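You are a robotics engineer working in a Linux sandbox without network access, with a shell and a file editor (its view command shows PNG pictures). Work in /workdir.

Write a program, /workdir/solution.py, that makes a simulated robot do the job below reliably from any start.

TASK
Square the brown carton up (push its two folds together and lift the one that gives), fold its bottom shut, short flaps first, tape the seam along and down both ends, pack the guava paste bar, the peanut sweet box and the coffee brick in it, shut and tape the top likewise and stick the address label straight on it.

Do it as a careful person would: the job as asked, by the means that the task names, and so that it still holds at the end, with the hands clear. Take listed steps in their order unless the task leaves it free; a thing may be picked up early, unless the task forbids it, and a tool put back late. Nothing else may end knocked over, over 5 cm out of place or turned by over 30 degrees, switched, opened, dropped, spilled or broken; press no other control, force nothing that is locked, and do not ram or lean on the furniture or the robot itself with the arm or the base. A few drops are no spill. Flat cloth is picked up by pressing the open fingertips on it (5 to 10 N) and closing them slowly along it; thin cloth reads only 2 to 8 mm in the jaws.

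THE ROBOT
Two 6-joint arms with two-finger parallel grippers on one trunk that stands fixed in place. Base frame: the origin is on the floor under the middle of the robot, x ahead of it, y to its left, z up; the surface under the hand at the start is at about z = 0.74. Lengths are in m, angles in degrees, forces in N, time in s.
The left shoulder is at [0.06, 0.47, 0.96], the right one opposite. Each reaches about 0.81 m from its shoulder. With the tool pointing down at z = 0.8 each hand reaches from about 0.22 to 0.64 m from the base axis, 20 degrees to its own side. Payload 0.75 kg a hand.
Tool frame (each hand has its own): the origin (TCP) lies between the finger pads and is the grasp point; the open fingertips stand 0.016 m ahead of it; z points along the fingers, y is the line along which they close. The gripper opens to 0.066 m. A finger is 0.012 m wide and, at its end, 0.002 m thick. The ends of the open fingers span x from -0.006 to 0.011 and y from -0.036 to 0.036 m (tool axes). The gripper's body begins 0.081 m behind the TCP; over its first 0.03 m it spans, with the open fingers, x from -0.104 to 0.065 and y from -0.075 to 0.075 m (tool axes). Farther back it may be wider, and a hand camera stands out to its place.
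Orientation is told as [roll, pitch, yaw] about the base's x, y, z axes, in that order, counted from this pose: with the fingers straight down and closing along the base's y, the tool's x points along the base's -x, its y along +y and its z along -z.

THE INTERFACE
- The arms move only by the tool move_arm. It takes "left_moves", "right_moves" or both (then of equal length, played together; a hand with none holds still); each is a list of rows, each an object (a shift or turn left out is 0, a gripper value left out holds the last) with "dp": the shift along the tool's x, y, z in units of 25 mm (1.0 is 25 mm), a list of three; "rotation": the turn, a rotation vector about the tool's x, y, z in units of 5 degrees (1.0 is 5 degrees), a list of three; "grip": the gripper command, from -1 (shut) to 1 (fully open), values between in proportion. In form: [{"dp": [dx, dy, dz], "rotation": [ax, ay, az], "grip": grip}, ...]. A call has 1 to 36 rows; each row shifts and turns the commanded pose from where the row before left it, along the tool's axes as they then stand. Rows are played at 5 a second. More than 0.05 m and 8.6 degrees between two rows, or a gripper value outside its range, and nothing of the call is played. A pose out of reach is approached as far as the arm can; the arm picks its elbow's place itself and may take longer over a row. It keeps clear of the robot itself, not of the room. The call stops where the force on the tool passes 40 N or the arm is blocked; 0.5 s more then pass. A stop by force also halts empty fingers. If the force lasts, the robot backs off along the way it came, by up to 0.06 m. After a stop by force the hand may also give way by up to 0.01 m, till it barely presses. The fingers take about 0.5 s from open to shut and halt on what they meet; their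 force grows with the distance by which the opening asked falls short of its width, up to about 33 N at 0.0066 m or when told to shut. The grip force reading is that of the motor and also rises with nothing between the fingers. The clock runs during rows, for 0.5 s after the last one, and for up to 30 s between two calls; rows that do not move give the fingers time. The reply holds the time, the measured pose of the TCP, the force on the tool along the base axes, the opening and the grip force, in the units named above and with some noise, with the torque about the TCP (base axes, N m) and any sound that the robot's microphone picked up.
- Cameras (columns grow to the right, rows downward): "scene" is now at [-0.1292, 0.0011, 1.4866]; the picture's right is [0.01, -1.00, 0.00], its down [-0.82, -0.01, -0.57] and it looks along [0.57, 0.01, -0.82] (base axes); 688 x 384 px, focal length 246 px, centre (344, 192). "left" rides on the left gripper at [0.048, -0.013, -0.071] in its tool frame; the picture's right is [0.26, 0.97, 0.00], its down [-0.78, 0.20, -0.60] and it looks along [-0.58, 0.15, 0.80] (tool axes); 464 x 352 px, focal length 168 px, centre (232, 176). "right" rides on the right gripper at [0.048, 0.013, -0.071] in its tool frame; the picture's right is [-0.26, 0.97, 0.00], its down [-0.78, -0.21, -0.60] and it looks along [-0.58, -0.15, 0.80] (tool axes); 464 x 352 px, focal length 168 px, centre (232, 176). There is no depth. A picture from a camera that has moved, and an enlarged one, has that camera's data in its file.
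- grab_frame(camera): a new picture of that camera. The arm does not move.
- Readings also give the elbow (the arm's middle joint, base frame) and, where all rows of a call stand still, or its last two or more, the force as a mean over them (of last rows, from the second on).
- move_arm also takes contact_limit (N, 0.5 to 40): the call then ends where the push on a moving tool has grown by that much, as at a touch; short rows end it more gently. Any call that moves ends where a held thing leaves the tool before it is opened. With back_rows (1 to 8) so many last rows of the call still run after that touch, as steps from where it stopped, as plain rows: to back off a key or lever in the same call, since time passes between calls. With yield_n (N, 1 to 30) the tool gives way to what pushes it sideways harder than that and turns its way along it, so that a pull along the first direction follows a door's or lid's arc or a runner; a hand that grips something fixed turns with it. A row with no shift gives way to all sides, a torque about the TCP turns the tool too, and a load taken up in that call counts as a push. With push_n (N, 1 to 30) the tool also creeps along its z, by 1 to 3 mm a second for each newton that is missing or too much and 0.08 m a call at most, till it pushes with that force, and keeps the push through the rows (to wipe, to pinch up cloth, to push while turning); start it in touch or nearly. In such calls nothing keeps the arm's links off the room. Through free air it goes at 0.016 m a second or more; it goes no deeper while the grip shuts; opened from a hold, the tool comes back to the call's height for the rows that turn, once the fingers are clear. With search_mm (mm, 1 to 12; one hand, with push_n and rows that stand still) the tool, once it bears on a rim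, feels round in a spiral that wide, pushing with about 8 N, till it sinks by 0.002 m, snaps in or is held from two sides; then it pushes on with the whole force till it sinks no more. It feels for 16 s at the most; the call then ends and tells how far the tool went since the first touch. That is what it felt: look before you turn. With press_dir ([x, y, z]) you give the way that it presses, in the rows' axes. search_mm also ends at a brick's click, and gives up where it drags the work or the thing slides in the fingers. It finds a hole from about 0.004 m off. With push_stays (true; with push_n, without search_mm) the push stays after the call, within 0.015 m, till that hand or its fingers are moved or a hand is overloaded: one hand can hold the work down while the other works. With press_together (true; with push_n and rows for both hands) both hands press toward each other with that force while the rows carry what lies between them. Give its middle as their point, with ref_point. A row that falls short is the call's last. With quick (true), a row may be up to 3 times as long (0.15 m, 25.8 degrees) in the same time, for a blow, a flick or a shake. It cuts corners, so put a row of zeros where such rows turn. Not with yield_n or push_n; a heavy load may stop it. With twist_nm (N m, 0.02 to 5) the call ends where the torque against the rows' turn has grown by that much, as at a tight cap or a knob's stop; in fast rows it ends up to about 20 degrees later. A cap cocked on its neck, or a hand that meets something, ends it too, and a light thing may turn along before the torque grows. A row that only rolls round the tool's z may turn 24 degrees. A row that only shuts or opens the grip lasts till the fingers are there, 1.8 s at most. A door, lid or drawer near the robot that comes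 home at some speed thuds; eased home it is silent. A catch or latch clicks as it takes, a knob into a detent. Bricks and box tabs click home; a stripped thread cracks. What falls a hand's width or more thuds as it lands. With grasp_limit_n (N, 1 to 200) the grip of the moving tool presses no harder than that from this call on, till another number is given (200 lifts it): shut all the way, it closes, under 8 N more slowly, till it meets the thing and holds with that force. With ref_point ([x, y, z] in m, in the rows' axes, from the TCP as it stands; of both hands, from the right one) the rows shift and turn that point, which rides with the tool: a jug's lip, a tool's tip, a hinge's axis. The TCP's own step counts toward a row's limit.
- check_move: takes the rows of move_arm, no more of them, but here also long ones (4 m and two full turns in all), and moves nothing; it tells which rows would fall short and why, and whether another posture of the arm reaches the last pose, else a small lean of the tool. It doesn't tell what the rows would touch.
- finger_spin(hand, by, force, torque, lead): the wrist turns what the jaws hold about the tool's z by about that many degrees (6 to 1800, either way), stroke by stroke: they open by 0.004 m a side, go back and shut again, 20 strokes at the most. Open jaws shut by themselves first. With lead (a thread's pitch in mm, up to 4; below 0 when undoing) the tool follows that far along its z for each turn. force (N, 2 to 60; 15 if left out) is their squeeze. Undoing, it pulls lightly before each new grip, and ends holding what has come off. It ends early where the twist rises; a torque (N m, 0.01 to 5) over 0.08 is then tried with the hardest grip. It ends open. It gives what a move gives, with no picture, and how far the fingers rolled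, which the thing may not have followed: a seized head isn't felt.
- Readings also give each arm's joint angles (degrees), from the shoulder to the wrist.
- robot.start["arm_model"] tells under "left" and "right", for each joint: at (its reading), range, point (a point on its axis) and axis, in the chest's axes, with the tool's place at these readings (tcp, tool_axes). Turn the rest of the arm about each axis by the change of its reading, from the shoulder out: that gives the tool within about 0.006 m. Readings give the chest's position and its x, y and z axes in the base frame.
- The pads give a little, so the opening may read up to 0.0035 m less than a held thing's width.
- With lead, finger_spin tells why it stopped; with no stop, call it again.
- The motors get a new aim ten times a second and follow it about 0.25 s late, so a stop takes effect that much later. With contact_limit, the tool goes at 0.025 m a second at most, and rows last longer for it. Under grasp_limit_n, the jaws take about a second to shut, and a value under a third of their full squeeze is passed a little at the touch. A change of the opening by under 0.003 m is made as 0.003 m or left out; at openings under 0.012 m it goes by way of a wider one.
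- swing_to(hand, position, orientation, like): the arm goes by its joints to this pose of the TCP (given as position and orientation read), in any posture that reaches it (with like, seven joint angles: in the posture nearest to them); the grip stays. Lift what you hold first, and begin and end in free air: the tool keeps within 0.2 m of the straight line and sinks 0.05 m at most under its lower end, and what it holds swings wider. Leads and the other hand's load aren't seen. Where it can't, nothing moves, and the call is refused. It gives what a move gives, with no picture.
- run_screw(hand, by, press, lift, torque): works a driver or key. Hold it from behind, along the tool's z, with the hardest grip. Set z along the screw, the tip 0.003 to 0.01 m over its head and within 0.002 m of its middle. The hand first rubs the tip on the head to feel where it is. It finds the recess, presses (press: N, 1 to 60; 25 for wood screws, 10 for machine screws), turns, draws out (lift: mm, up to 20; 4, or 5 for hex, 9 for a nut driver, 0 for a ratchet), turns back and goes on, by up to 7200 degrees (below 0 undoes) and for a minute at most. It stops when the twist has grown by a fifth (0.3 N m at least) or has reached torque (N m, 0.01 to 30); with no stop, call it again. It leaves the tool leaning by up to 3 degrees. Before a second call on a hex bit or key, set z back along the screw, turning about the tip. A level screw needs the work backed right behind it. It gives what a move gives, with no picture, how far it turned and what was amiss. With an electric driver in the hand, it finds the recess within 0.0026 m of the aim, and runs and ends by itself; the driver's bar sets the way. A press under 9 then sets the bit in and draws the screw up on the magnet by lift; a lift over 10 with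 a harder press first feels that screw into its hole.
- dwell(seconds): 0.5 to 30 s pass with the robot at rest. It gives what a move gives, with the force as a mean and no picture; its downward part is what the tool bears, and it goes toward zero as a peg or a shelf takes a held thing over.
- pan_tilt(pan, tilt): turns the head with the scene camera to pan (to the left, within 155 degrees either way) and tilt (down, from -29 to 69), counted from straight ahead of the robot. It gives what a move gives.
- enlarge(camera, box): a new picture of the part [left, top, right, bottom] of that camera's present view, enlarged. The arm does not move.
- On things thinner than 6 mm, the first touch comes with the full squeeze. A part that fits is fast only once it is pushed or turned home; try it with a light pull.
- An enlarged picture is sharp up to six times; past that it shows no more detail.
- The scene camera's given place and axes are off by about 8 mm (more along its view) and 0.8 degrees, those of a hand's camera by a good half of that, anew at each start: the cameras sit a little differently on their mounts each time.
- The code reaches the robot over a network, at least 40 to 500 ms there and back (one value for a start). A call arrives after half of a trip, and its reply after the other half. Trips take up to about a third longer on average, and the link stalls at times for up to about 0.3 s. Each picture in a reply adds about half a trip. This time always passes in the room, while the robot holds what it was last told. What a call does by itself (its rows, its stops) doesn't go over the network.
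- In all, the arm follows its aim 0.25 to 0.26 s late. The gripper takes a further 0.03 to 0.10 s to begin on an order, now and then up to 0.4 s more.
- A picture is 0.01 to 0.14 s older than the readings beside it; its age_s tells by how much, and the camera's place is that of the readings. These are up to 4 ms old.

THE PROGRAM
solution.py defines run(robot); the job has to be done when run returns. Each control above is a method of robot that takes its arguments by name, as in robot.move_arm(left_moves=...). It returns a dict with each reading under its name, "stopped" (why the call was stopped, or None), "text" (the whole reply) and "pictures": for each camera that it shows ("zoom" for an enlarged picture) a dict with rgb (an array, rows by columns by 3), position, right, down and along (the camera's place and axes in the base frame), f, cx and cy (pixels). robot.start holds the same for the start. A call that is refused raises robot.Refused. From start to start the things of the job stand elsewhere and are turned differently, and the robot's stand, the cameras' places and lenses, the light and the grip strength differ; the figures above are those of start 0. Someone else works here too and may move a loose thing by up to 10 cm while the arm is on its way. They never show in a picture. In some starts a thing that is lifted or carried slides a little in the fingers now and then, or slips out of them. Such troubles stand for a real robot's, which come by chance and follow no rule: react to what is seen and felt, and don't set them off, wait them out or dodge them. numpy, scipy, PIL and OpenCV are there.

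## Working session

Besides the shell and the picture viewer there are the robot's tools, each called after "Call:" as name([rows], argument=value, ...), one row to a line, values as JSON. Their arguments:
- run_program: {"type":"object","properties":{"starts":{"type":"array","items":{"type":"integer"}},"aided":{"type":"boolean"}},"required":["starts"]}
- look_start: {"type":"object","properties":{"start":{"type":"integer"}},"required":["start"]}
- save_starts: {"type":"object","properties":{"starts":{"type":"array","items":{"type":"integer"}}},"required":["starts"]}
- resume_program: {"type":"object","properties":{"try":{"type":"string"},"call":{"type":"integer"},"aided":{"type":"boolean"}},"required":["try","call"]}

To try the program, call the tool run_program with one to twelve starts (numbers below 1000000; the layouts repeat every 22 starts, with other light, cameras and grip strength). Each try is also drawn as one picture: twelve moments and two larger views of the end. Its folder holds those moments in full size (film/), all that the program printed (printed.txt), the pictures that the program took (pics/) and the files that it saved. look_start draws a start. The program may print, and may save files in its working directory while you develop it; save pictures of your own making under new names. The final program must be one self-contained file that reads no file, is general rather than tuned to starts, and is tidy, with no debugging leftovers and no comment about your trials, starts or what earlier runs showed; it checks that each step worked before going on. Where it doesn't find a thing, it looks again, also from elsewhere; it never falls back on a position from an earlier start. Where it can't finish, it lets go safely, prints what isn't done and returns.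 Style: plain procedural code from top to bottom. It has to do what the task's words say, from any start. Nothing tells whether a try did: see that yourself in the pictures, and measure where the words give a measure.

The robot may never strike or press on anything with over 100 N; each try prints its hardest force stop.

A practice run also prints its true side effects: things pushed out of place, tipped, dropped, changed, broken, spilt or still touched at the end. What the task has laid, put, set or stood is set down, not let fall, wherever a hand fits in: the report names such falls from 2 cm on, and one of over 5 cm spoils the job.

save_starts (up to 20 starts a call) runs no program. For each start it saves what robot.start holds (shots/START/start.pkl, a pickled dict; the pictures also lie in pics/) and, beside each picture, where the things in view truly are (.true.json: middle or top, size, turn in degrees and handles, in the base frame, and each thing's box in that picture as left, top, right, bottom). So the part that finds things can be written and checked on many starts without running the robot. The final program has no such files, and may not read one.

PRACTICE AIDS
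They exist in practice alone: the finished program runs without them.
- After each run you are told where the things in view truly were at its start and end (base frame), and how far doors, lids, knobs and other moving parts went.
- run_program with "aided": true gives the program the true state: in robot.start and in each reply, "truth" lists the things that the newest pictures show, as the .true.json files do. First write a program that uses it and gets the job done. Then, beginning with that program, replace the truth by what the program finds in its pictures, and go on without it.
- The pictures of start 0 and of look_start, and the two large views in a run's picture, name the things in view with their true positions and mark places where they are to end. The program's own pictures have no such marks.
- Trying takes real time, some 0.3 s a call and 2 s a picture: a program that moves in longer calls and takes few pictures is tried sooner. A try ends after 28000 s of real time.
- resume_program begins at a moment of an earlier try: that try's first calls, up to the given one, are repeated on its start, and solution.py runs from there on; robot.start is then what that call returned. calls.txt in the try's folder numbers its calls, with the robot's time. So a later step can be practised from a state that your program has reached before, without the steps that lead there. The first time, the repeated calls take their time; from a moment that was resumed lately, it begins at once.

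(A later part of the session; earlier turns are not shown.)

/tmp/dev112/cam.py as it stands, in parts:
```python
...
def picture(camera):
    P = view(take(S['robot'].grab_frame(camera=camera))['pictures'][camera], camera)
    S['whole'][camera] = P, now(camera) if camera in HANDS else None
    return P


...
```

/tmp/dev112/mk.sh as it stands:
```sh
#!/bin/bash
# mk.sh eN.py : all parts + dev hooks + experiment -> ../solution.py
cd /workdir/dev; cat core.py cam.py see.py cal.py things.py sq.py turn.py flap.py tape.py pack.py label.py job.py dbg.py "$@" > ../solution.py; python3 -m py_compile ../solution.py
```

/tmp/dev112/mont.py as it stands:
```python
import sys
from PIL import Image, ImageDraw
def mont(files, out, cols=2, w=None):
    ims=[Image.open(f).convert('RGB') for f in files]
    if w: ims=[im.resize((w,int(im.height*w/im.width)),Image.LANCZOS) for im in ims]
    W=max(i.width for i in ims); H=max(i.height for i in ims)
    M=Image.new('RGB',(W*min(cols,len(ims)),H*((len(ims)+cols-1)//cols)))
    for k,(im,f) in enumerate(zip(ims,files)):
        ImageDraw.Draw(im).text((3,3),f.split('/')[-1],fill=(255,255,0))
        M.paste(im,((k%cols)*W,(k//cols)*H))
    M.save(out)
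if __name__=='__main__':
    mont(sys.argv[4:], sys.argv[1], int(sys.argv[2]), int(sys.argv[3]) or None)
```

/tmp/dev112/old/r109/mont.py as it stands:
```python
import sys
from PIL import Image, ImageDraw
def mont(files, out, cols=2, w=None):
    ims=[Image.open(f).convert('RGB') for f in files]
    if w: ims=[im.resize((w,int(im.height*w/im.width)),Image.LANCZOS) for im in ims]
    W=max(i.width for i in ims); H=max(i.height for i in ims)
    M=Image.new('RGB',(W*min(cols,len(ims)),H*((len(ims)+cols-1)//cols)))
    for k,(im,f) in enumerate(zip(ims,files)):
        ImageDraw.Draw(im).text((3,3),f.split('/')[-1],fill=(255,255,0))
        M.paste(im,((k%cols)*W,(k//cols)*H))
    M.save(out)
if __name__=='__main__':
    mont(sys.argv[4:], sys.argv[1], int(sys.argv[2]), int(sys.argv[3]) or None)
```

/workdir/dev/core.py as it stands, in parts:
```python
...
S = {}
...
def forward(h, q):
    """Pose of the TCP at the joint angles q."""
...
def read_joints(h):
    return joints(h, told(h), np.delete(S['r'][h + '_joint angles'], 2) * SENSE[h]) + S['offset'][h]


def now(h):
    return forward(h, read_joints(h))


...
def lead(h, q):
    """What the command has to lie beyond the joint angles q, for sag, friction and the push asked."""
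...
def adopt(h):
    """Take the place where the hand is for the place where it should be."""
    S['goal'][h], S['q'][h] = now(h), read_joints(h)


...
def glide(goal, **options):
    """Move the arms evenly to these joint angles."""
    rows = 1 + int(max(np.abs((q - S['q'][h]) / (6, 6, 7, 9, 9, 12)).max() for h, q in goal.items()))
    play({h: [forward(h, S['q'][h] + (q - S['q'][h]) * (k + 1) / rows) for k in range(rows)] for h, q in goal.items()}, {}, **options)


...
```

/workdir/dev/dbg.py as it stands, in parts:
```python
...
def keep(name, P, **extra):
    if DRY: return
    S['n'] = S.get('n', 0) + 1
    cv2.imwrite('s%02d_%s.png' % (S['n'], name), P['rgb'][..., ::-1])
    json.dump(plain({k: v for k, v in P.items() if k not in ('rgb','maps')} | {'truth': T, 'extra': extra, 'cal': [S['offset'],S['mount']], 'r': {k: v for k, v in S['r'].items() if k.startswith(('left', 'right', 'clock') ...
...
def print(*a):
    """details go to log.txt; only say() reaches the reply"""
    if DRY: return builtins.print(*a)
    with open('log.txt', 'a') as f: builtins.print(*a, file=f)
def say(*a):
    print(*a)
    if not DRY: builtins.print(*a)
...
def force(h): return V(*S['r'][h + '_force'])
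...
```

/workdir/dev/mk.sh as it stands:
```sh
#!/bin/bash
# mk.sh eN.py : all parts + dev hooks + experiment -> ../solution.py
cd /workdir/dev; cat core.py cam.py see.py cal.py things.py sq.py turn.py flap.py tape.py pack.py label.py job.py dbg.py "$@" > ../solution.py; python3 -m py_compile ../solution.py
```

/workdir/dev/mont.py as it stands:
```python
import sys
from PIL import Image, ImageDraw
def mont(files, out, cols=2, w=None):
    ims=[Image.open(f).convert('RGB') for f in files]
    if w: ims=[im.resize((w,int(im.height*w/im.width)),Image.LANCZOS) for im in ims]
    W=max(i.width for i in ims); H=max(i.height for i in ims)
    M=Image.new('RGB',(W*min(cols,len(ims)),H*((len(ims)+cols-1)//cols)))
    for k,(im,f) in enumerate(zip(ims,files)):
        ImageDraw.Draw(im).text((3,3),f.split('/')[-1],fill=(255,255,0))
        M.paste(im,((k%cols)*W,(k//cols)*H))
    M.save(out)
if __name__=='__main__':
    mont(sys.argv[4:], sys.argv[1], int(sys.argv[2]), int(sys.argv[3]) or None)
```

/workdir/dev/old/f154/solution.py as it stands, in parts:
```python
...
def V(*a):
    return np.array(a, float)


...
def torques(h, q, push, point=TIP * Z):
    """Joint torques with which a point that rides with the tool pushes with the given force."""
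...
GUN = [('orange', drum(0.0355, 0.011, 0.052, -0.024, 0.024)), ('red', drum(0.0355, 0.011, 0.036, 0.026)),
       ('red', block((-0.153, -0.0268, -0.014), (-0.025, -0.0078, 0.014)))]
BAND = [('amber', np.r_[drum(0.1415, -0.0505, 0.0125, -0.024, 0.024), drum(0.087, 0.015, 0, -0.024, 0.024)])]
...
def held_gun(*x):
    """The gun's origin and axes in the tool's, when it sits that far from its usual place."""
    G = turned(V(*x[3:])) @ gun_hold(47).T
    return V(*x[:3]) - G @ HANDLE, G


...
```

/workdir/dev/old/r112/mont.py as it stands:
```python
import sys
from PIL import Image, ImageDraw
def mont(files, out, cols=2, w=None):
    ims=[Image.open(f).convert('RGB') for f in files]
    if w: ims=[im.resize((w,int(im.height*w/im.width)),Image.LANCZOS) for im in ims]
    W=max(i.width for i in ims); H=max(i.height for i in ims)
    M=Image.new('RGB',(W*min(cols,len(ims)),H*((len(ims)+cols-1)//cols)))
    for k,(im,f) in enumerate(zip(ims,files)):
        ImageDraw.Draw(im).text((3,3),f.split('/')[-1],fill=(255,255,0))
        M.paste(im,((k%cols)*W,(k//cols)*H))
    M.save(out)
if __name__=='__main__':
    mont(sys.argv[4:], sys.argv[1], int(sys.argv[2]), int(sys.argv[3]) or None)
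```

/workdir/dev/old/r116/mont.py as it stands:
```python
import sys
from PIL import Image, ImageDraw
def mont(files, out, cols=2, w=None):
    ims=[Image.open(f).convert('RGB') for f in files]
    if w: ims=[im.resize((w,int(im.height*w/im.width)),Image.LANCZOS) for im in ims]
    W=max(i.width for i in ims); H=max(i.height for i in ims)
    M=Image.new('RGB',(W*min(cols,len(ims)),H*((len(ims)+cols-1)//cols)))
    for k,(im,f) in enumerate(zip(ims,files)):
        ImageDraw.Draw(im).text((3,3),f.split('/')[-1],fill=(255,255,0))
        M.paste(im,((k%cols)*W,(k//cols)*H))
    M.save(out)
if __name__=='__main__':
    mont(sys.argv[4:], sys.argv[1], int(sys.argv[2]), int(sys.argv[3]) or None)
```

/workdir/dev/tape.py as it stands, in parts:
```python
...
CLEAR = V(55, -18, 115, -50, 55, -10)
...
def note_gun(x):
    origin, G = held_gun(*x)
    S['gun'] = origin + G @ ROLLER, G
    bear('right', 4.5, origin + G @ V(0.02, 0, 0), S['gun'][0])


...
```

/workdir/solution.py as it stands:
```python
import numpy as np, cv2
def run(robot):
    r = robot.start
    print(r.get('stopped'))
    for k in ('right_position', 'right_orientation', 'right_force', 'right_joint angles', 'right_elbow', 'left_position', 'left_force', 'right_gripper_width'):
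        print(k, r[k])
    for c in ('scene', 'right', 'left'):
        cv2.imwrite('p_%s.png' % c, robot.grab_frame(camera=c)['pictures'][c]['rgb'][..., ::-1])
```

```bash
cd /workdir/dev; cat > x7.py <<'E'
def main(robot):
    note_gun(np.zeros(6)); adopt('right'); S['cmd']['right']=forward('right',S['q']['right']+lead('right',S['q']['right']))
    say('q',read_joints('right').round(),'F',force('right'),'tcp',now('right')[0].round(3),'left',now('left')[0].round(3),'elbow',S['r']['right_elbow'])
    for c in ('scene','right'): keep('before',picture(c))
    try: glide({'right':CLEAR})
    except Trouble as e: say(S['r']['stopped'])
    say('q',read_joints('right').round(),'F',force('right'),'tcp',now('right')[0].round(3))
    for c in ('scene','right'): keep('after',picture(c))
E
./mk.sh x7.py
```

```text
(no output)
```

Call:
resume_program(try="154_start4007", call=228)

```text
start 4007: the program ran to its end; ended at 354 s after 5 calls; force stops 1, the hardest at 40 N; side effects: yd gun is still touched; picture: runs/155_start4007/film.png
truly, at the start (base frame, m): guava paste bar middle [0.385, 0.406, 0.759], turned 57.0 degrees; brown carton inside top [0.391, 0.114, 0.828], turned -96.0 degrees; peanut sweet box middle [0.532, 0.4, 0.759], turned -79.0 degrees; coffee brick middle [0.676, 0.302, 0.761], turned 1.0 degrees; address label middle [0.487, -0.466, 0.815], turned -85.0 degrees; brown carton back bottom flap middle [0.325, -0.05, 0.752], turned to 0.0 degrees (shut 90.0, open 0.0); brown carton back wall middle [0.418, -0.059, 0.752], turned to 178.0 degrees (shut 90.0, open 0.0); brown carton back top flap middle [0.512, -0.069, 0.752], turned to 0.0 degrees (shut 90.0, open 0.0); brown carton front bottom flap middle [0.342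, 0.119, 0.742], turned to 0.0 degrees (shut 90.0, open 0.0); brown carton left bottom flap middle [0.35, 0.154, 0.749], turned to 0.0 degrees (shut 90.0, open 0.0); brown carton left wall middle [0.439, 0.145, 0.749], turned to 2.0 degrees (shut 90.0, open 0.0); brown carton front top flap middle [0.529, 0.1, 0.742], turned to 0.0 degrees (shut 90.0, open 0.0); brown carton left top flap middle [0.529, 0.135, 0.749], turned to 0.0 degrees (shut 90.0, open 0.0); red tape gun middle [0.556, -0.304, 0.769], turned 4.0 degrees
truly, at the end (base frame, m): brown carton middle [0.35, -0.108, 0.876], turned -31.0 degrees; guava paste bar middle [0.385, 0.406, 0.759], turned 57.0 degrees; brown carton inside top [0.394, -0.033, 0.921], turned -31.0 degrees; peanut sweet box middle [0.532, 0.4, 0.759], turned -79.0 degrees; coffee brick middle [0.676, 0.302, 0.761], turned 1.0 degrees; address label middle [0.487, -0.466, 0.815], turned -85.0 degrees; brown carton back bottom flap middle [0.415, 0.005, 0.927], turned to 90.3 degrees (shut 90.0, open 0.0); brown carton back wall middle [0.437, 0.042, 0.876], turned to 89.5 degrees (shut 90.0, open 0.0); red tape gun middle [0.271, 0.057, 1.067], turned -39.0 degrees; brown carton front bottom flap middle [0.372, -0.071, 0.927], turned to 90.3 degrees (shut 90.0, open 0.0); brown carton left bottom flap middle [0.326, 0.008, 0.923], turned to 90.8 degrees (shut 90.0, open 0.0); brown carton back top flap middle [0.437, 0.042, 0.783], turned to 0.3 degrees (shut 90.0, open 0.0); brown carton left wall middle [0.289, 0.029, 0.876], turned to 90.5 degrees (shut 90.0, open 0.0); brown carton front top flap middle [0.351, -0.107, 0.783], turned to 1.5 degrees (shut 90.0, open 0.0); brown carton left top flap middle [0.289, 0.029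, 0.787], turned to -0.0 degrees (shut 90.0, open 0.0); leaflet middle [0.772, 0.034, 0.873], turned -92.0 degrees
truly, parts that move: brown carton back bottom flap turns from 90 (shut) to 0 (open) degrees: 0 at the start, 0 to 90.3 on the way, 90.3 at the end; brown carton back wall turns from 90 (shut) to 0 (open) degrees: 178 at the start, 45 to 178 on the way, 89.5 at the end; brown carton back top flap turns from 90 (shut) to 0 (open) degrees: 0 at the start, -1.2 to 1.6 on the way, 0.3 at the end; brown carton front bottom flap turns from 90 (shut) to 0 (open) degrees: 0 at the start, -1 to 90.3 on the way, 90.3 at the end; brown carton left bottom flap turns from 90 (shut) to 0 (open) degrees: 0 at the start, 0 to 143.2 on the way, 90.8 at the end; brown carton left wall turns from 90 (shut) to 0 (open) degrees: 2 at the start, 2 to 135 on the way, 90.5 at the end; brown carton front top flap turns from 90 (shut) to 0 (open) degrees: 0 at the start, -0.6 to 2.4 on the way, 1.5 at the end; brown carton left top flap turns from 90 (shut) to 0 (open) degrees: 0 at the start, 0 to 0 on the way, -0 at the end
q [ 95.  41.  40. -64.  87.  13.] F [  2.4 -16.6  -9.3] tcp [0.189 0.106 1.11 ] left [0.446 0.012 0.943] elbow [0.039, -0.228, 1.1461]
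stopped in row 4 (right hand): the force on the tool passed its limit at 40 N (the readings are from after the stop); the commanded pose is now the measured one
q [ 90.  37.  51. -62.  82.  10.] F [ -2.1 -11.9  -7.1] tcp [0.239 0.088 1.075]
```

```bash
cd /workdir/dev; cp old/f154/solution.py ../solution.py; md5sum ../solution.py; ls ../runs/155_start4007/*.png; python3 mont.py /tmp/m.png 2 640 ../runs/155_start4007/s0*.png; grep -hE "^   roll 130,35" ../runs/152_start*/log.txt ../runs/145_start*/log.txt | awk '{printf "%s | ", $6}'
```

```text
5d8b8dcbc32109168b3a4199378fbc89  ../solution.py
../runs/155_start4007/film.png
../runs/155_start4007/s01_before.png
../runs/155_start4007/s02_before.png
../runs/155_start4007/s03_after.png
../runs/155_start4007/s04_after.png
4,4,-8 | 3,5,-8 | 1,2,-8 | 2,4,-9 | 2,6,-7 | 1,3,-10 | 5,6,-7 | 4,5,-8 | 136,-7,19 | 140,5,25 | 135,-1,11 | 141,0,23 | 133,-7,15 | 138,0,22 | 134,-6,23 | 128,-4,23 | 137,-2,8 | 140,-4,21 | 139,1,10 | 135,1,20 | 133,-5,18 | 140,5,23 | 145,-7,11 | 147,1,21 | 132,-1,10 | 135,2,20 | 140,-6,7 | 141,-5,14 | 130,-14,15 | 136,-13,23 | 142,-2,16 | 145,6,25 | 
```

View /tmp/m.png

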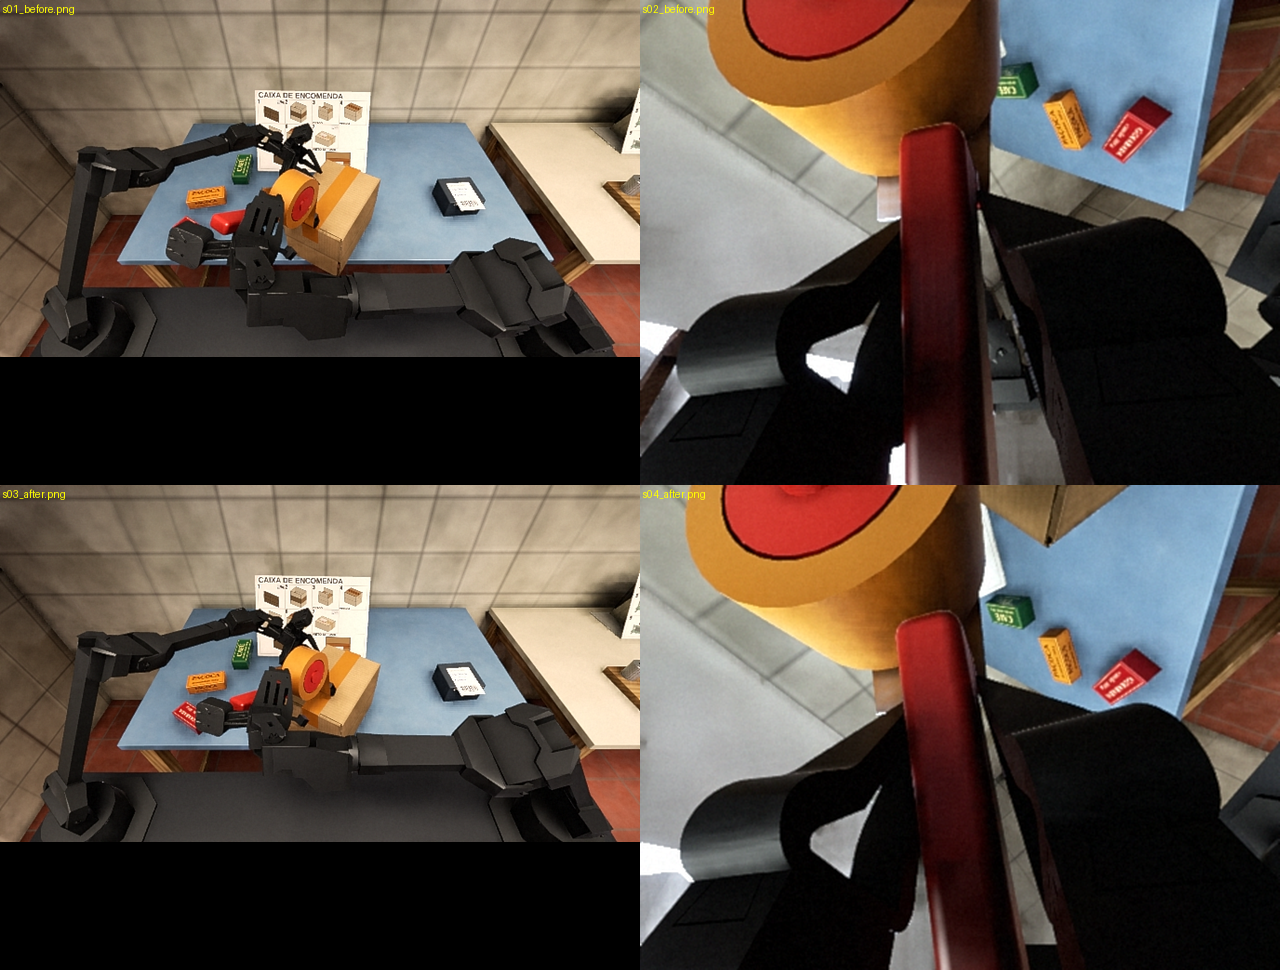

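```bash
cd /workdir/dev; cat > k90.py <<'E'
import sys; sys.path.insert(0,'/workdir/dev/old/f154')
from solution import *
np.set_printoptions(precision=0,suppress=True)
origin,G=held_gun(*np.zeros(6)); pts=np.concatenate([p for _,p in BAND+GUN])
q0=V(95,41,40,-64,87,13); rows=1+int(np.abs((CLEAR-q0)/(6,6,7,9,9,12)).max()); print('rows',rows)
for k in np.arange(0,rows+.1,1):
    q=q0+(CLEAR-q0)*k/rows; p,R=forward('right',q); w=p+(origin+pts@G.T)@R.T
    J=np.stack([torques('right',q,d,0*Z) for d in (X,Y,Z)],1)
    print(int(k),q,'tcp',1000*p,'lowest over rim %.0f'%(1000*(w[:,2].min()-0.927)),'to left tcp %.0f'%(1000*np.linalg.norm(w-V(.446,.012,.943),axis=1).min()),'N per Nm %.1f'%(1/np.linalg.svd(J[:3])[1][-1]))
E
python3 k90.py
```

```text
rows 11
0 [ 95.  41.  40. -64.  87.  13.] tcp [ 190.  106. 1109.] lowest over rim 35 to left tcp 131 N per Nm 10.0
1 [ 91.  36.  47. -63.  84.  11.] tcp [ 224.   87. 1121.] lowest over rim 48 to left tcp 102 N per Nm 8.6
2 [ 88.  30.  54. -61.  81.   9.] tcp [ 255.   65. 1130.] lowest over rim 59 to left tcp 86 N per Nm 7.6
3 [ 84.  25.  60. -60.  78.   7.] tcp [ 283.   38. 1137.] lowest over rim 67 to left tcp 89 N per Nm 6.9
4 [ 80.  20.  67. -59.  75.   5.] tcp [ 308.    8. 1142.] lowest over rim 73 to left tcp 108 N per Nm 6.3
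5 [ 77.  14.  74. -58.  72.   3.] tcp [ 330.  -25. 1145.] lowest over rim 76 to left tcp 137 N per Nm 5.9
6 [ 73.   9.  81. -56.  70.   0.] tcp [ 347.  -60. 1145.] lowest over rim 77 to left tcp 171 N per Nm 5.5
7 [ 70.   3.  88. -55.  67.  -2.] tcp [ 360.  -96. 1143.] lowest over rim 75 to left tcp 197 N per Nm 5.3
8 [ 66.  -2.  95. -54.  64.  -4.] tcp [ 369. -134. 1138.] lowest over rim 70 to left tcp 222 N per Nm 5.1
9 [ 62.  -7. 101. -53.  61.  -6.] tcp [ 374. -171. 1131.] lowest over rim 62 to left tcp 248 N per Nm 5.0
10 [ 59. -13. 108. -51.  58.  -8.] tcp [ 374. -208. 1121.] lowest over rim 52 to left tcp 275 N per Nm 5.0
11 [ 55. -18. 115. -50.  55. -10.] tcp [ 371. -245. 1109.] lowest over rim 39 to left tcp 303 N per Nm 5.0
```

```bash
cd /workdir; md5sum solution.py dev/old/f154/solution.py; wc solution.py; python3 -c "import ast;ast.parse(open('solution.py').read());print('ok')"; grep -n "open(\|pickle\|truth\|imwrite\|\.save" solution.py | head; grep -n "def lay_gun" -A45 solution.py
```

```text
5d8b8dcbc32109168b3a4199378fbc89  solution.py
5d8b8dcbc32109168b3a4199378fbc89  dev/old/f154/solution.py
 1623  9911 71432 solution.py
ok
1214:def lay_gun():
1215-    """Lift the gun clear of the carton and lay it back, nose first; it pivots in the fingers till it lies flat."""
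1216-    def over(z):
1217-        return gun_grasp(S['gun place'], z, 28, ROLLER - S['gun'][1].T @ S['gun'][0])
1218-    p, R = now('right')
1219-    go('right', (p + max(TABLE + INVERTED + 0.05 - roller()[2], 0) * Z, R), speed=0.1, push=0 * Z)
1220-    glide({'right': CLEAR})
1221-    glide({'right': joints('right', over(0.2))})
1222-    go('right', over(0.13), speed=0.1)
1223-    learn('right')
1224-    go('right', over(0.015), speed=0.06)
1225-    go('right', over(0.015), push_n=7, press_dir=list(over(0)[1].T @ -Z), hold=10)
1226-    bear('right')
1227-    grip('right', 0.6)
1228-    go('right', over(0.04), speed=0.05)
1229-    go('right', over(0.16))
1230-
1231-
1232-def gun_is_back():
1233-    S['gun left'] = x = find_gun()
1234-    return np.linalg.norm((x - S['gun place'])[:2]) < 0.03 and abs(wrap(x[2] - S['gun place'][2])) < 20
1235-
1236-
1237-def hold_seam(m, yaw):
1238-    """Press both long flaps shut with the left hand's fingers astride the seam."""
1239-    def fingers(z):
1240-        return poke(m + 0.07 * along(yaw + 90) + (S['rim'] + z) * Z, yaw - 90, 48)
1241-    swing('left', fingers(0.14), V(0, 0, 0, -90, 0, 90))
1242-    go('left', fingers(0.075), grip=1)
1243-    arrive('left')
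1244-    carton_stays()
1245-    go('left', fingers(0.018), speed=0.05, push=-12 * Z)
1246-    go('left', fingers(0.008), speed=0.02, grip=0.3, push=-16 * Z)
1247-    press('left', 20)
1248-
1249-
1250-def find_seam():
1251-    """The middle and turn of the shut carton, put right by the dark line between its flaps where that shows."""
1252-    def darkness(x):
1253-        line = m + x[0] * along(yaw) + (S['rim'] + 0.002) * Z + np.outer(np.linspace(-0.115, 0.03, 50), along(yaw + x[1] + 90))
1254-        left, middle, right = sample(P, light, V(*[line + d * along(yaw) for d in (-0.003, 0, 0.003)]))
1255-        return np.clip(np.minimum(left, right) - middle, 0, 0.4).mean()
1256-    x = confirm(carton(S['rim'], 90, 90, 90), S['carton'], 0.8, trust=40)
1257-    require(x is not None, 'the carton has shifted')
1258-    m, yaw = V(*x[:2], TABLE), x[2]
1259-    P = close_up(m + S['rim'] * Z, 0.4)
```

```bash
cd /workdir; ls; ls dev | head -100; cat dev/x7.py 2>/dev/null || cat x7.py; cat dev/res.sh dev/mk.sh; grep -n "CLEAR" solution.py
```

```text
__pycache__
dev
pics
runs
shots
solution.py
start0
all.py
cal.py
cal_start4.pkl
cal_start5.pkl
cam.py
chk.py
core.py
dbg.py
dry.py
e41.py
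e42.py
e43.py
e44.py
e45.py
e46.py
e50.py
e51.py
e52.py
e53.py
e_res.py
e_t.py
final.py
flap.py
insp.py
job.py
k16.py
k18.py
k19.py
k20.py
k21.py
k22.py
k23.py
k24.py
k25.py
k26.py
k27.py
k30.py
k31.py
k32.py
k33.py
k34.py
k35.py
k36.py
k37.py
k38.py
k40.py
k41.py
k42.py
k43.py
k50.py
k51.py
k52.py
k53.py
k54.py
k60.py
k61.py
k62.py
k63.py
k64.py
k65.py
k70.py
k71.py
k72.py
k73.py
k74.py
k80.py
k81.py
k82.py
k83.py
k84.py
k85.py
k86.py
k87.py
k88.py
k89.py
k90.py
label.py
last.sh
lay.py
layouts.json
lg.sh
look.py
marg.py
mk.sh
mont.py
off.py
old
ov.py
pack.py
rect.py
res.sh
see.py
sq.py
sub.py
tape.py
things.py
tp.py
turn.py
x1.py
def main(robot):
    note_gun(np.zeros(6)); adopt('right'); S['cmd']['right']=forward('right',S['q']['right']+lead('right',S['q']['right']))
    say('q',read_joints('right').round(),'F',force('right'),'tcp',now('right')[0].round(3),'left',now('left')[0].round(3),'elbow',S['r']['right_elbow'])
    for c in ('scene','right'): keep('before',picture(c))
    try: glide({'right':CLEAR})
    except Trouble as e: say(S['r']['stopped'])
    say('q',read_joints('right').round(),'F',force('right'),'tcp',now('right')[0].round(3))
    for c in ('scene','right'): keep('after',picture(c))
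#!/bin/bash
# res.sh 'python body' run:start:step ... : build a solution that resumes at the beginning of those steps
cd /workdir/dev; body="$1"; shift
python3 - "$body" "$@" > e_res.py <<'P'
import sys,re
print('RES=[')
for a in sys.argv[2:]:
    run,start,step=a.split(':'); log=open(f'../runs/{run}_start{start}/log.txt').read()
    cal=re.findall(r'CAL (.*)',log)[-1]; m=re.findall(r'STEP %s #(\d+) (\d+)s[^\[\n]*(\[.*\])?'%step,log)[0]
    print('(%s,%s,%r,%s),'%(m[1],step,cal,m[2])); print(f'{run}_start{start} call {m[0]} ({m[1]} s)',file=sys.stderr)
print(''']
def main(robot):
    t,step,cal,c=min(RES,key=lambda r:abs(r[0]-S['r']['clock'])); recall(cal); print('sightings CAL',cal); S['calls']=int(CALL) if 'CALL' in globals() else 0
    S.update(zip(('carton','rim','short','near','far','gun place'),[np.array(v) if isinstance(v,list) else v for v in c]))''')
print('    '+sys.argv[1].replace('\n','\n    '))
P
./mk.sh $EXTRA e_res.py
#!/bin/bash
# mk.sh eN.py : all parts + dev hooks + experiment -> ../solution.py
cd /workdir/dev; cat core.py cam.py see.py cal.py things.py sq.py turn.py flap.py tape.py pack.py label.py job.py dbg.py "$@" > ../solution.py; python3 -m py_compile ../solution.py
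1132:CLEAR = V(55, -18, 115, -50, 55, -10)
1220:    glide({'right': CLEAR})
```

```bash
cd /workdir; sed -n 1,330p solution.py
```

```text
"""Square a flat carton up, shut and tape its bottom, pack three wares in it, shut and tape its top, and label it.

Lengths are in metres, angles in degrees and forces in newtons, all in the robot's base frame unless told otherwise.
A pose is a pair (position, axes). S holds what is known about the arms and the state of the work.
Each step checks its result and raises Trouble if it failed; it is then begun again from a fresh look.
"""
import re
from contextlib import suppress
import numpy as np
import cv2
from scipy.optimize import least_squares, minimize
from scipy.spatial.transform import Rotation as Rot

X, Y, Z = np.eye(3)
DOWN = np.diag([-1.0, 1.0, -1.0])
HANDS = ('left', 'right')
SIDE = {'left': 1, 'right': -1}
SHOULDER = {'left': np.array([0.06, 0.47, 0.96]), 'right': np.array([0.06, -0.47, 0.96])}
TABLE = 0.74
TIP = 0.0155
STIFFNESS = np.array([78.0, 750.0, 700.0, 33.0, 110.0, 8.0])
SENSE = {'left': np.array([-1, 1, 1, -1, 1, -1]), 'right': np.ones(6)}
PARK = (-10, -15, 100, 0, 80, 0)
S = {}


class Trouble(Exception):
    """A step could not be done."""


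# ---------------------------------------------------------------- geometry

def V(*a):
    return np.array(a, float)


def unit(v):
    return np.asarray(v, float) / np.linalg.norm(v)


def rot(axis, deg):
    return cv2.Rodrigues(unit(axis) * np.radians(deg))[0]


def turned(v):
    return cv2.Rodrigues(np.radians(v))[0]


def rotvec(R):
    return Rot.from_matrix(R).as_rotvec(degrees=True)


def wrap(a, period=360.0):
    return (a + period / 2) % period - period / 2


def heading(v):
    return np.degrees(np.arctan2(v[1], v[0]))


def along(deg):
    return V(np.cos(np.radians(deg)), np.sin(np.radians(deg)), 0)


def frame(z, y):
    """Tool axes with the fingers along z, closing as nearly as may be along y."""
    z = unit(z)
    y = unit(y - z * (z @ y))
    return np.stack([np.cross(y, z), y, z], 1)


def aim(azimuth, tilt, roll=0.0):
    """Tool axes with the fingers tilted from straight down toward the azimuth."""
    return rot(Z, azimuth) @ rot(Y, -tilt) @ DOWN @ rot(Z, roll)


def tip(p, R):
    """The pose that puts the middle of the fingertips at p."""
    return p - TIP * R[:, 2], R


def poke(p, azimuth, tilt):
    return tip(p, aim(azimuth, tilt))


def between(a, b, t):
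    return a[0] + (b[0] - a[0]) * t, a[1] @ turned(rotvec(a[1].T @ b[1]) * t)


def forward(h, q):
    """Pose of the TCP at the joint angles q."""
    R, p = rot(Z, q[0]) @ rot(Y, q[1]), SHOULDER[h]
    p = p + R @ V(0.06, 0, 0.3)
    R = R @ rot(Y, q[2])
    p = p + 0.3 * R[:, 2]
    R = R @ rot(Z, q[3]) @ rot(Y, q[4]) @ rot(Z, q[5])
    return p + 0.2 * R[:, 2], R


def joints(h, pose, near=np.zeros(6)):
    """Joint angles for a pose, with the wrist in the posture nearest to `near`."""
    p, R = pose
    w = p - 0.2 * R[:, 2] - SHOULDER[h]
    d = np.clip(np.linalg.norm(w), 0.05, 0.6055)
    lift = np.degrees(np.arctan2(np.hypot(w[0], w[1]), w[2]))
    upper = lift - np.degrees(np.arccos((0.0036 + d * d) / (0.61188 * d)))
    lower = lift + np.degrees(np.arccos((d * d - 0.0036) / (0.6 * d)))
    M = (rot(Z, heading(w)) @ rot(Y, lower)).T @ R
    bend, a = np.degrees(np.arccos(np.clip(M[2, 2], -1, 1))), heading(M[:, 2])
    if abs(wrap(a - near[3])) > 90:
        a, bend = a + 180, -bend
    a = near[3] + wrap(a - near[3])
    roll = heading(((rot(Z, a) @ rot(Y, bend)).T @ M)[:, 0])
    return V(heading(w), upper - 11.31, lower - upper + 11.31, a, bend, near[5] + wrap(roll - near[5]))


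def margin(h, pose, near=np.zeros(6)):
    """Degrees that the tightest joint has to spare at a pose."""
    q = joints(h, pose, near)
    return min(103 + SIDE[h] * q[0], 68 - q[1], q[2] - 24, 165 - q[2], 172 - abs(q[3]), 123 - q[4], q[4] + 100, 172 - abs(q[5]))


# ---------------------------------------------------------------- arms

def take(reply):
    if 'left_position' in reply:
        S['r'] = reply
    return reply


def wait(seconds):
    take(S['robot'].dwell(seconds=seconds))


def told(h):
    """The hand's pose as the motors tell it."""
    r = S['r']
    return V(*r[h + '_position']), Rot.from_euler('xyz', r[h + '_orientation'], degrees=True).as_matrix() @ DOWN


def read_joints(h):
    return joints(h, told(h), np.delete(S['r'][h + '_joint angles'], 2) * SENSE[h]) + S['offset'][h]


def now(h):
    return forward(h, read_joints(h))


def width(h):
    return S['r'][h + '_gripper_width']


def holds(h, least=0.001, most=0.064):
    return least < width(h) < most and S['r'][h + '_grip_force'] > 5


def torques(h, q, push, point=TIP * Z):
    """Joint torques with which a point that rides with the tool pushes with the given force."""
    R, p, axes, points = np.eye(3), SHOULDER[h], [], []
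    for axis, angle, link in zip((Z, Y, Y, Z, Y, Z), q, (0 * Z, V(0.06, 0, 0.3), 0.3 * Z, 0 * Z, 0.2 * Z, point)):
        axes.append(R @ axis)
        points.append(p)
        R = R @ rot(axis, angle)
        p = p + R @ link
    return np.cross(axes, p - np.array(points)) @ push


def give(h, d):
    """How far the fingertips yield along d for each newton."""
    return np.sum(torques(h, S['q'][h], d) ** 2 / STIFFNESS)


def lead(h, q):
    """What the command has to lie beyond the joint angles q, for sag, friction and the push asked."""
    upper, hand = 0.306 * np.sin(np.radians(q[1] + 11.3)), 0.7 * torques(h, q, -Z)
    hand[1] = 0.15 * forward(h, q)[1][:, 2] @ along(q[0])
    drag = V(0.15, 0.52 + 1.6 * max(upper, 0), 0.52, 0.22, 0.27, 0.25)
    sag = V(0, -0.45 - 3.3 * upper - 1.9 * hand[1], -0.4, -1.6 * hand[3], -0.15 * np.cos(np.radians(q[3])) - 1.6 * hand[4], 0)
    effort = torques(h, q, S['push'][h], S['point'][h]) + torques(h, q, *S['load'][h])
    return drag * S['slip'][h] + sag + S['bias'][h] + np.degrees(effort / STIFFNESS) - S['offset'][h]


def bear(h, weight=0.0, middle=0 * Z, point=TIP * Z):
    """Note what the hand carries, and with which point of that it will push; both in the tool's axes."""
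    S['load'][h], S['point'][h] = (weight * Z, middle), point


def adopt(h):
    """Take the place where the hand is for the place where it should be."""
    S['goal'][h], S['q'][h] = now(h), read_joints(h)


def settle(h, push):
    """Start afresh from the readings, knowing only with what force the hand pushes."""
    adopt(h)
    S['push'][h] = push
    S['cmd'][h] = forward(h, S['q'][h] + lead(h, S['q'][h]))[0], S['cmd'][h][1]


def begin(robot):
    S.update(robot=robot, goal={}, q={}, cmd={}, slip={}, bias={}, push={}, point={}, load={}, whole={}, taken={}, drifted=set(HANDS))
    S.update(offset={h: np.zeros(6) for h in HANDS}, mount={c: np.zeros(6) for c in HANDS + ('scene',)})
    take(robot.start)
    for h in HANDS:
        S['slip'][h], S['bias'][h], S['push'][h] = np.zeros(6), np.zeros(6), np.zeros(3)
        bear(h)
        adopt(h)
        S['cmd'][h] = forward(h, S['q'][h] + lead(h, S['q'][h]))


def commands(paths, push):
    """For each row, the pose to send to each hand, so that it passes its path with the push asked."""
    count = len(next(iter(paths.values())))
    steps = {h: (f - S['push'][h]) / count for h, f in push.items()}
    sent = [{h: S['cmd'][h] for h in paths}]
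    for k in range(count):
        row, last = {}, sent[-1]
        for h, path in paths.items():
            q = joints(h, path[k], S['q'][h])
            S['push'][h] = S['push'][h] + steps.get(h, 0)
            S['slip'][h] = np.clip(S['slip'][h] + (q - S['q'][h]) / 0.2, -1, 1)
            S['q'][h], S['goal'][h], row[h] = q, path[k], forward(h, q + lead(h, q))
        n = 1 + int(max(max(np.linalg.norm(row[h][0] - last[h][0]) / 0.048,
                            np.linalg.norm(rotvec(last[h][1].T @ row[h][1])) / 8.4) for h in paths))
        sent += [{h: between(last[h], row[h], (i + 1) / n) for h in paths} for i in range(n)]
    return sent


def play(paths, grips, push=None, **options):
    """Play poses at five a second, easing over to the push asked."""
    everything = commands(paths, push or {})
    for first in range(0, len(everything) - 1, 36):
        sent, rows = everything[first:first + 37], {}
        for h in paths:
            rows[h + '_moves'] = [{'dp': (a[h][1].T @ (b[h][0] - a[h][0]) / 0.025).tolist(),
                                   'rotation': (rotvec(a[h][1].T @ b[h][1]) / 5).tolist(),
                                   **({'grip': float(grips[h])} if h in grips else {})} for a, b in zip(sent, sent[1:])]
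        reply = take(S['robot'].move_arm(**rows, **options))
        S['cmd'].update(sent[-1])
        if first + 37 >= len(everything):
            S['q'].update({h: joints(h, S['goal'][h], read_joints(h)) for h in paths if abs(read_joints(h) - S['q'][h])[3] > 90})
        why = reply['stopped'] or next((key for key in reply if 'out of reach' in key), None)
        if why or 'push_n' in options:
            S['drifted'] |= set(paths)
        if why:
            row = re.search(r'row (\d+)', why)
            for h in paths:
                adopt(h)
                S['push'][h] = np.zeros(3)
                if not reply['stopped']:
                    S['cmd'][h] = forward(h, S['q'][h] + lead(h, S['q'][h]))
                elif row and "row's line" in why:
                    k = min(int(row.group(1)), len(sent) - 1)
                    (a, _), (b, R) = sent[k - 1][h], sent[k][h]
                    S['cmd'][h] = a + (b - a) * ((told(h)[0] - a) @ (b - a)) / ((b - a) @ (b - a) + 1e-9), R
                else:
                    S['cmd'][h] = told(h)
            raise Trouble('a move was cut short (%s)' % why.split(';')[0])


def move(left=None, right=None, speed=0.18, turn=35, grips=None, hold=0, **options):
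    """Move one or both hands in straight lines through a pose or a list of poses."""
    ways = {h: w if isinstance(w, list) else [w] for h, w in zip(HANDS, (left, right)) if w is not None}
    paths, last = {h: [] for h in ways}, dict(S['goal'])
    for k in range(max(len(w) for w in ways.values())):
        goal = {h: w[min(k, len(w) - 1)] for h, w in ways.items()}
        n = max(max(np.linalg.norm(goal[h][0] - last[h][0]) / speed,
                    np.linalg.norm(rotvec(last[h][1].T @ goal[h][1])) / turn) for h in ways)
        n = max(1, int(np.ceil(5 * n - 1e-6)))
        for h in ways:
            paths[h] += [between(last[h], goal[h], (i + 1) / n) for i in range(n)]
        last.update(goal)
    play({h: paths[h] + [last[h]] * hold for h in ways}, grips or {}, **options)


def glide(goal, **options):
    """Move the arms evenly to these joint angles."""
    rows = 1 + int(max(np.abs((q - S['q'][h]) / (6, 6, 7, 9, 9, 12)).max() for h, q in goal.items()))
    play({h: [forward(h, S['q'][h] + (q - S['q'][h]) * (k + 1) / rows) for k in range(rows)] for h, q in goal.items()}, {}, **options)


def swing(h, pose, near=np.zeros(6)):
    """Go to a pose by the joints, into the wrist posture nearest to `near`."""
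    def reaches(q):
        slip = np.clip((q - S['q'][h]) / 0.2, -1, 1)
        S['slip'][h], S['bias'][h], S['push'][h] = slip, np.zeros(6), np.zeros(3)
        p, R = forward(h, q + lead(h, q))
        with suppress(S['robot'].Refused):
            reply = take(S['robot'].swing_to(hand=h, position=p.tolist(), like=np.insert(q * SENSE[h], 2, 0).tolist(),
                                             orientation=Rot.from_matrix(R @ DOWN).as_euler('xyz', degrees=True).tolist()))
            S['goal'][h], S['q'][h], S['cmd'][h] = forward(h, q), q, (p, R)
            S['drifted'].discard(h)
            require(not reply['stopped'], 'the %s arm met something' % h)
            return True
    goal = joints(h, pose, near)
    if not reaches(goal):
        for q in ((goal + S['q'][h]) / 2 + V(0, -8, -5, 0, 0, 0), goal):
            if not reaches(q):
                glide({h: q})


def park(*hands):
    """Take the hands up and aside, out of the scene camera's way."""
    for h in hands:
        swing(h, forward(h, PARK * SENSE[h]))


def back(pose, d):
    return pose[0] - d * pose[1][:, 2], pose[1]


def withdraw():
    """Draw the hands back and up from wherever they are, as far as the arms allow, and park them."""
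    for h in HANDS:
        if not holds(h):
            bear(h)
        if np.abs(S['q'][h] - PARK * SENSE[h]).max() > 3:
            for way in (-0.06 * S['goal'][h][1][:, 2], 0.08 * Z + 0.04 * unit(SHOULDER[h] - S['goal'][h][0])):
                if S['goal'][h][0][2] < 1.04:
                    with suppress(Trouble):
                        shift(h, way, push=0 * Z)
            park(h)


def put_back(h, hanging=0):
    """Set what the hand holds down where it was taken; in an arc if its far end (1) or near end (-1) hangs down."""
    def arc(a):
        return p + 0.1 * np.sin(a) * Z - 0.08 * hanging * (1 - np.cos(a)) * R[:, 0] * (1, 1, 0), R
    (p, R), posture = S['taken'].pop(h)
    withdraw()
```

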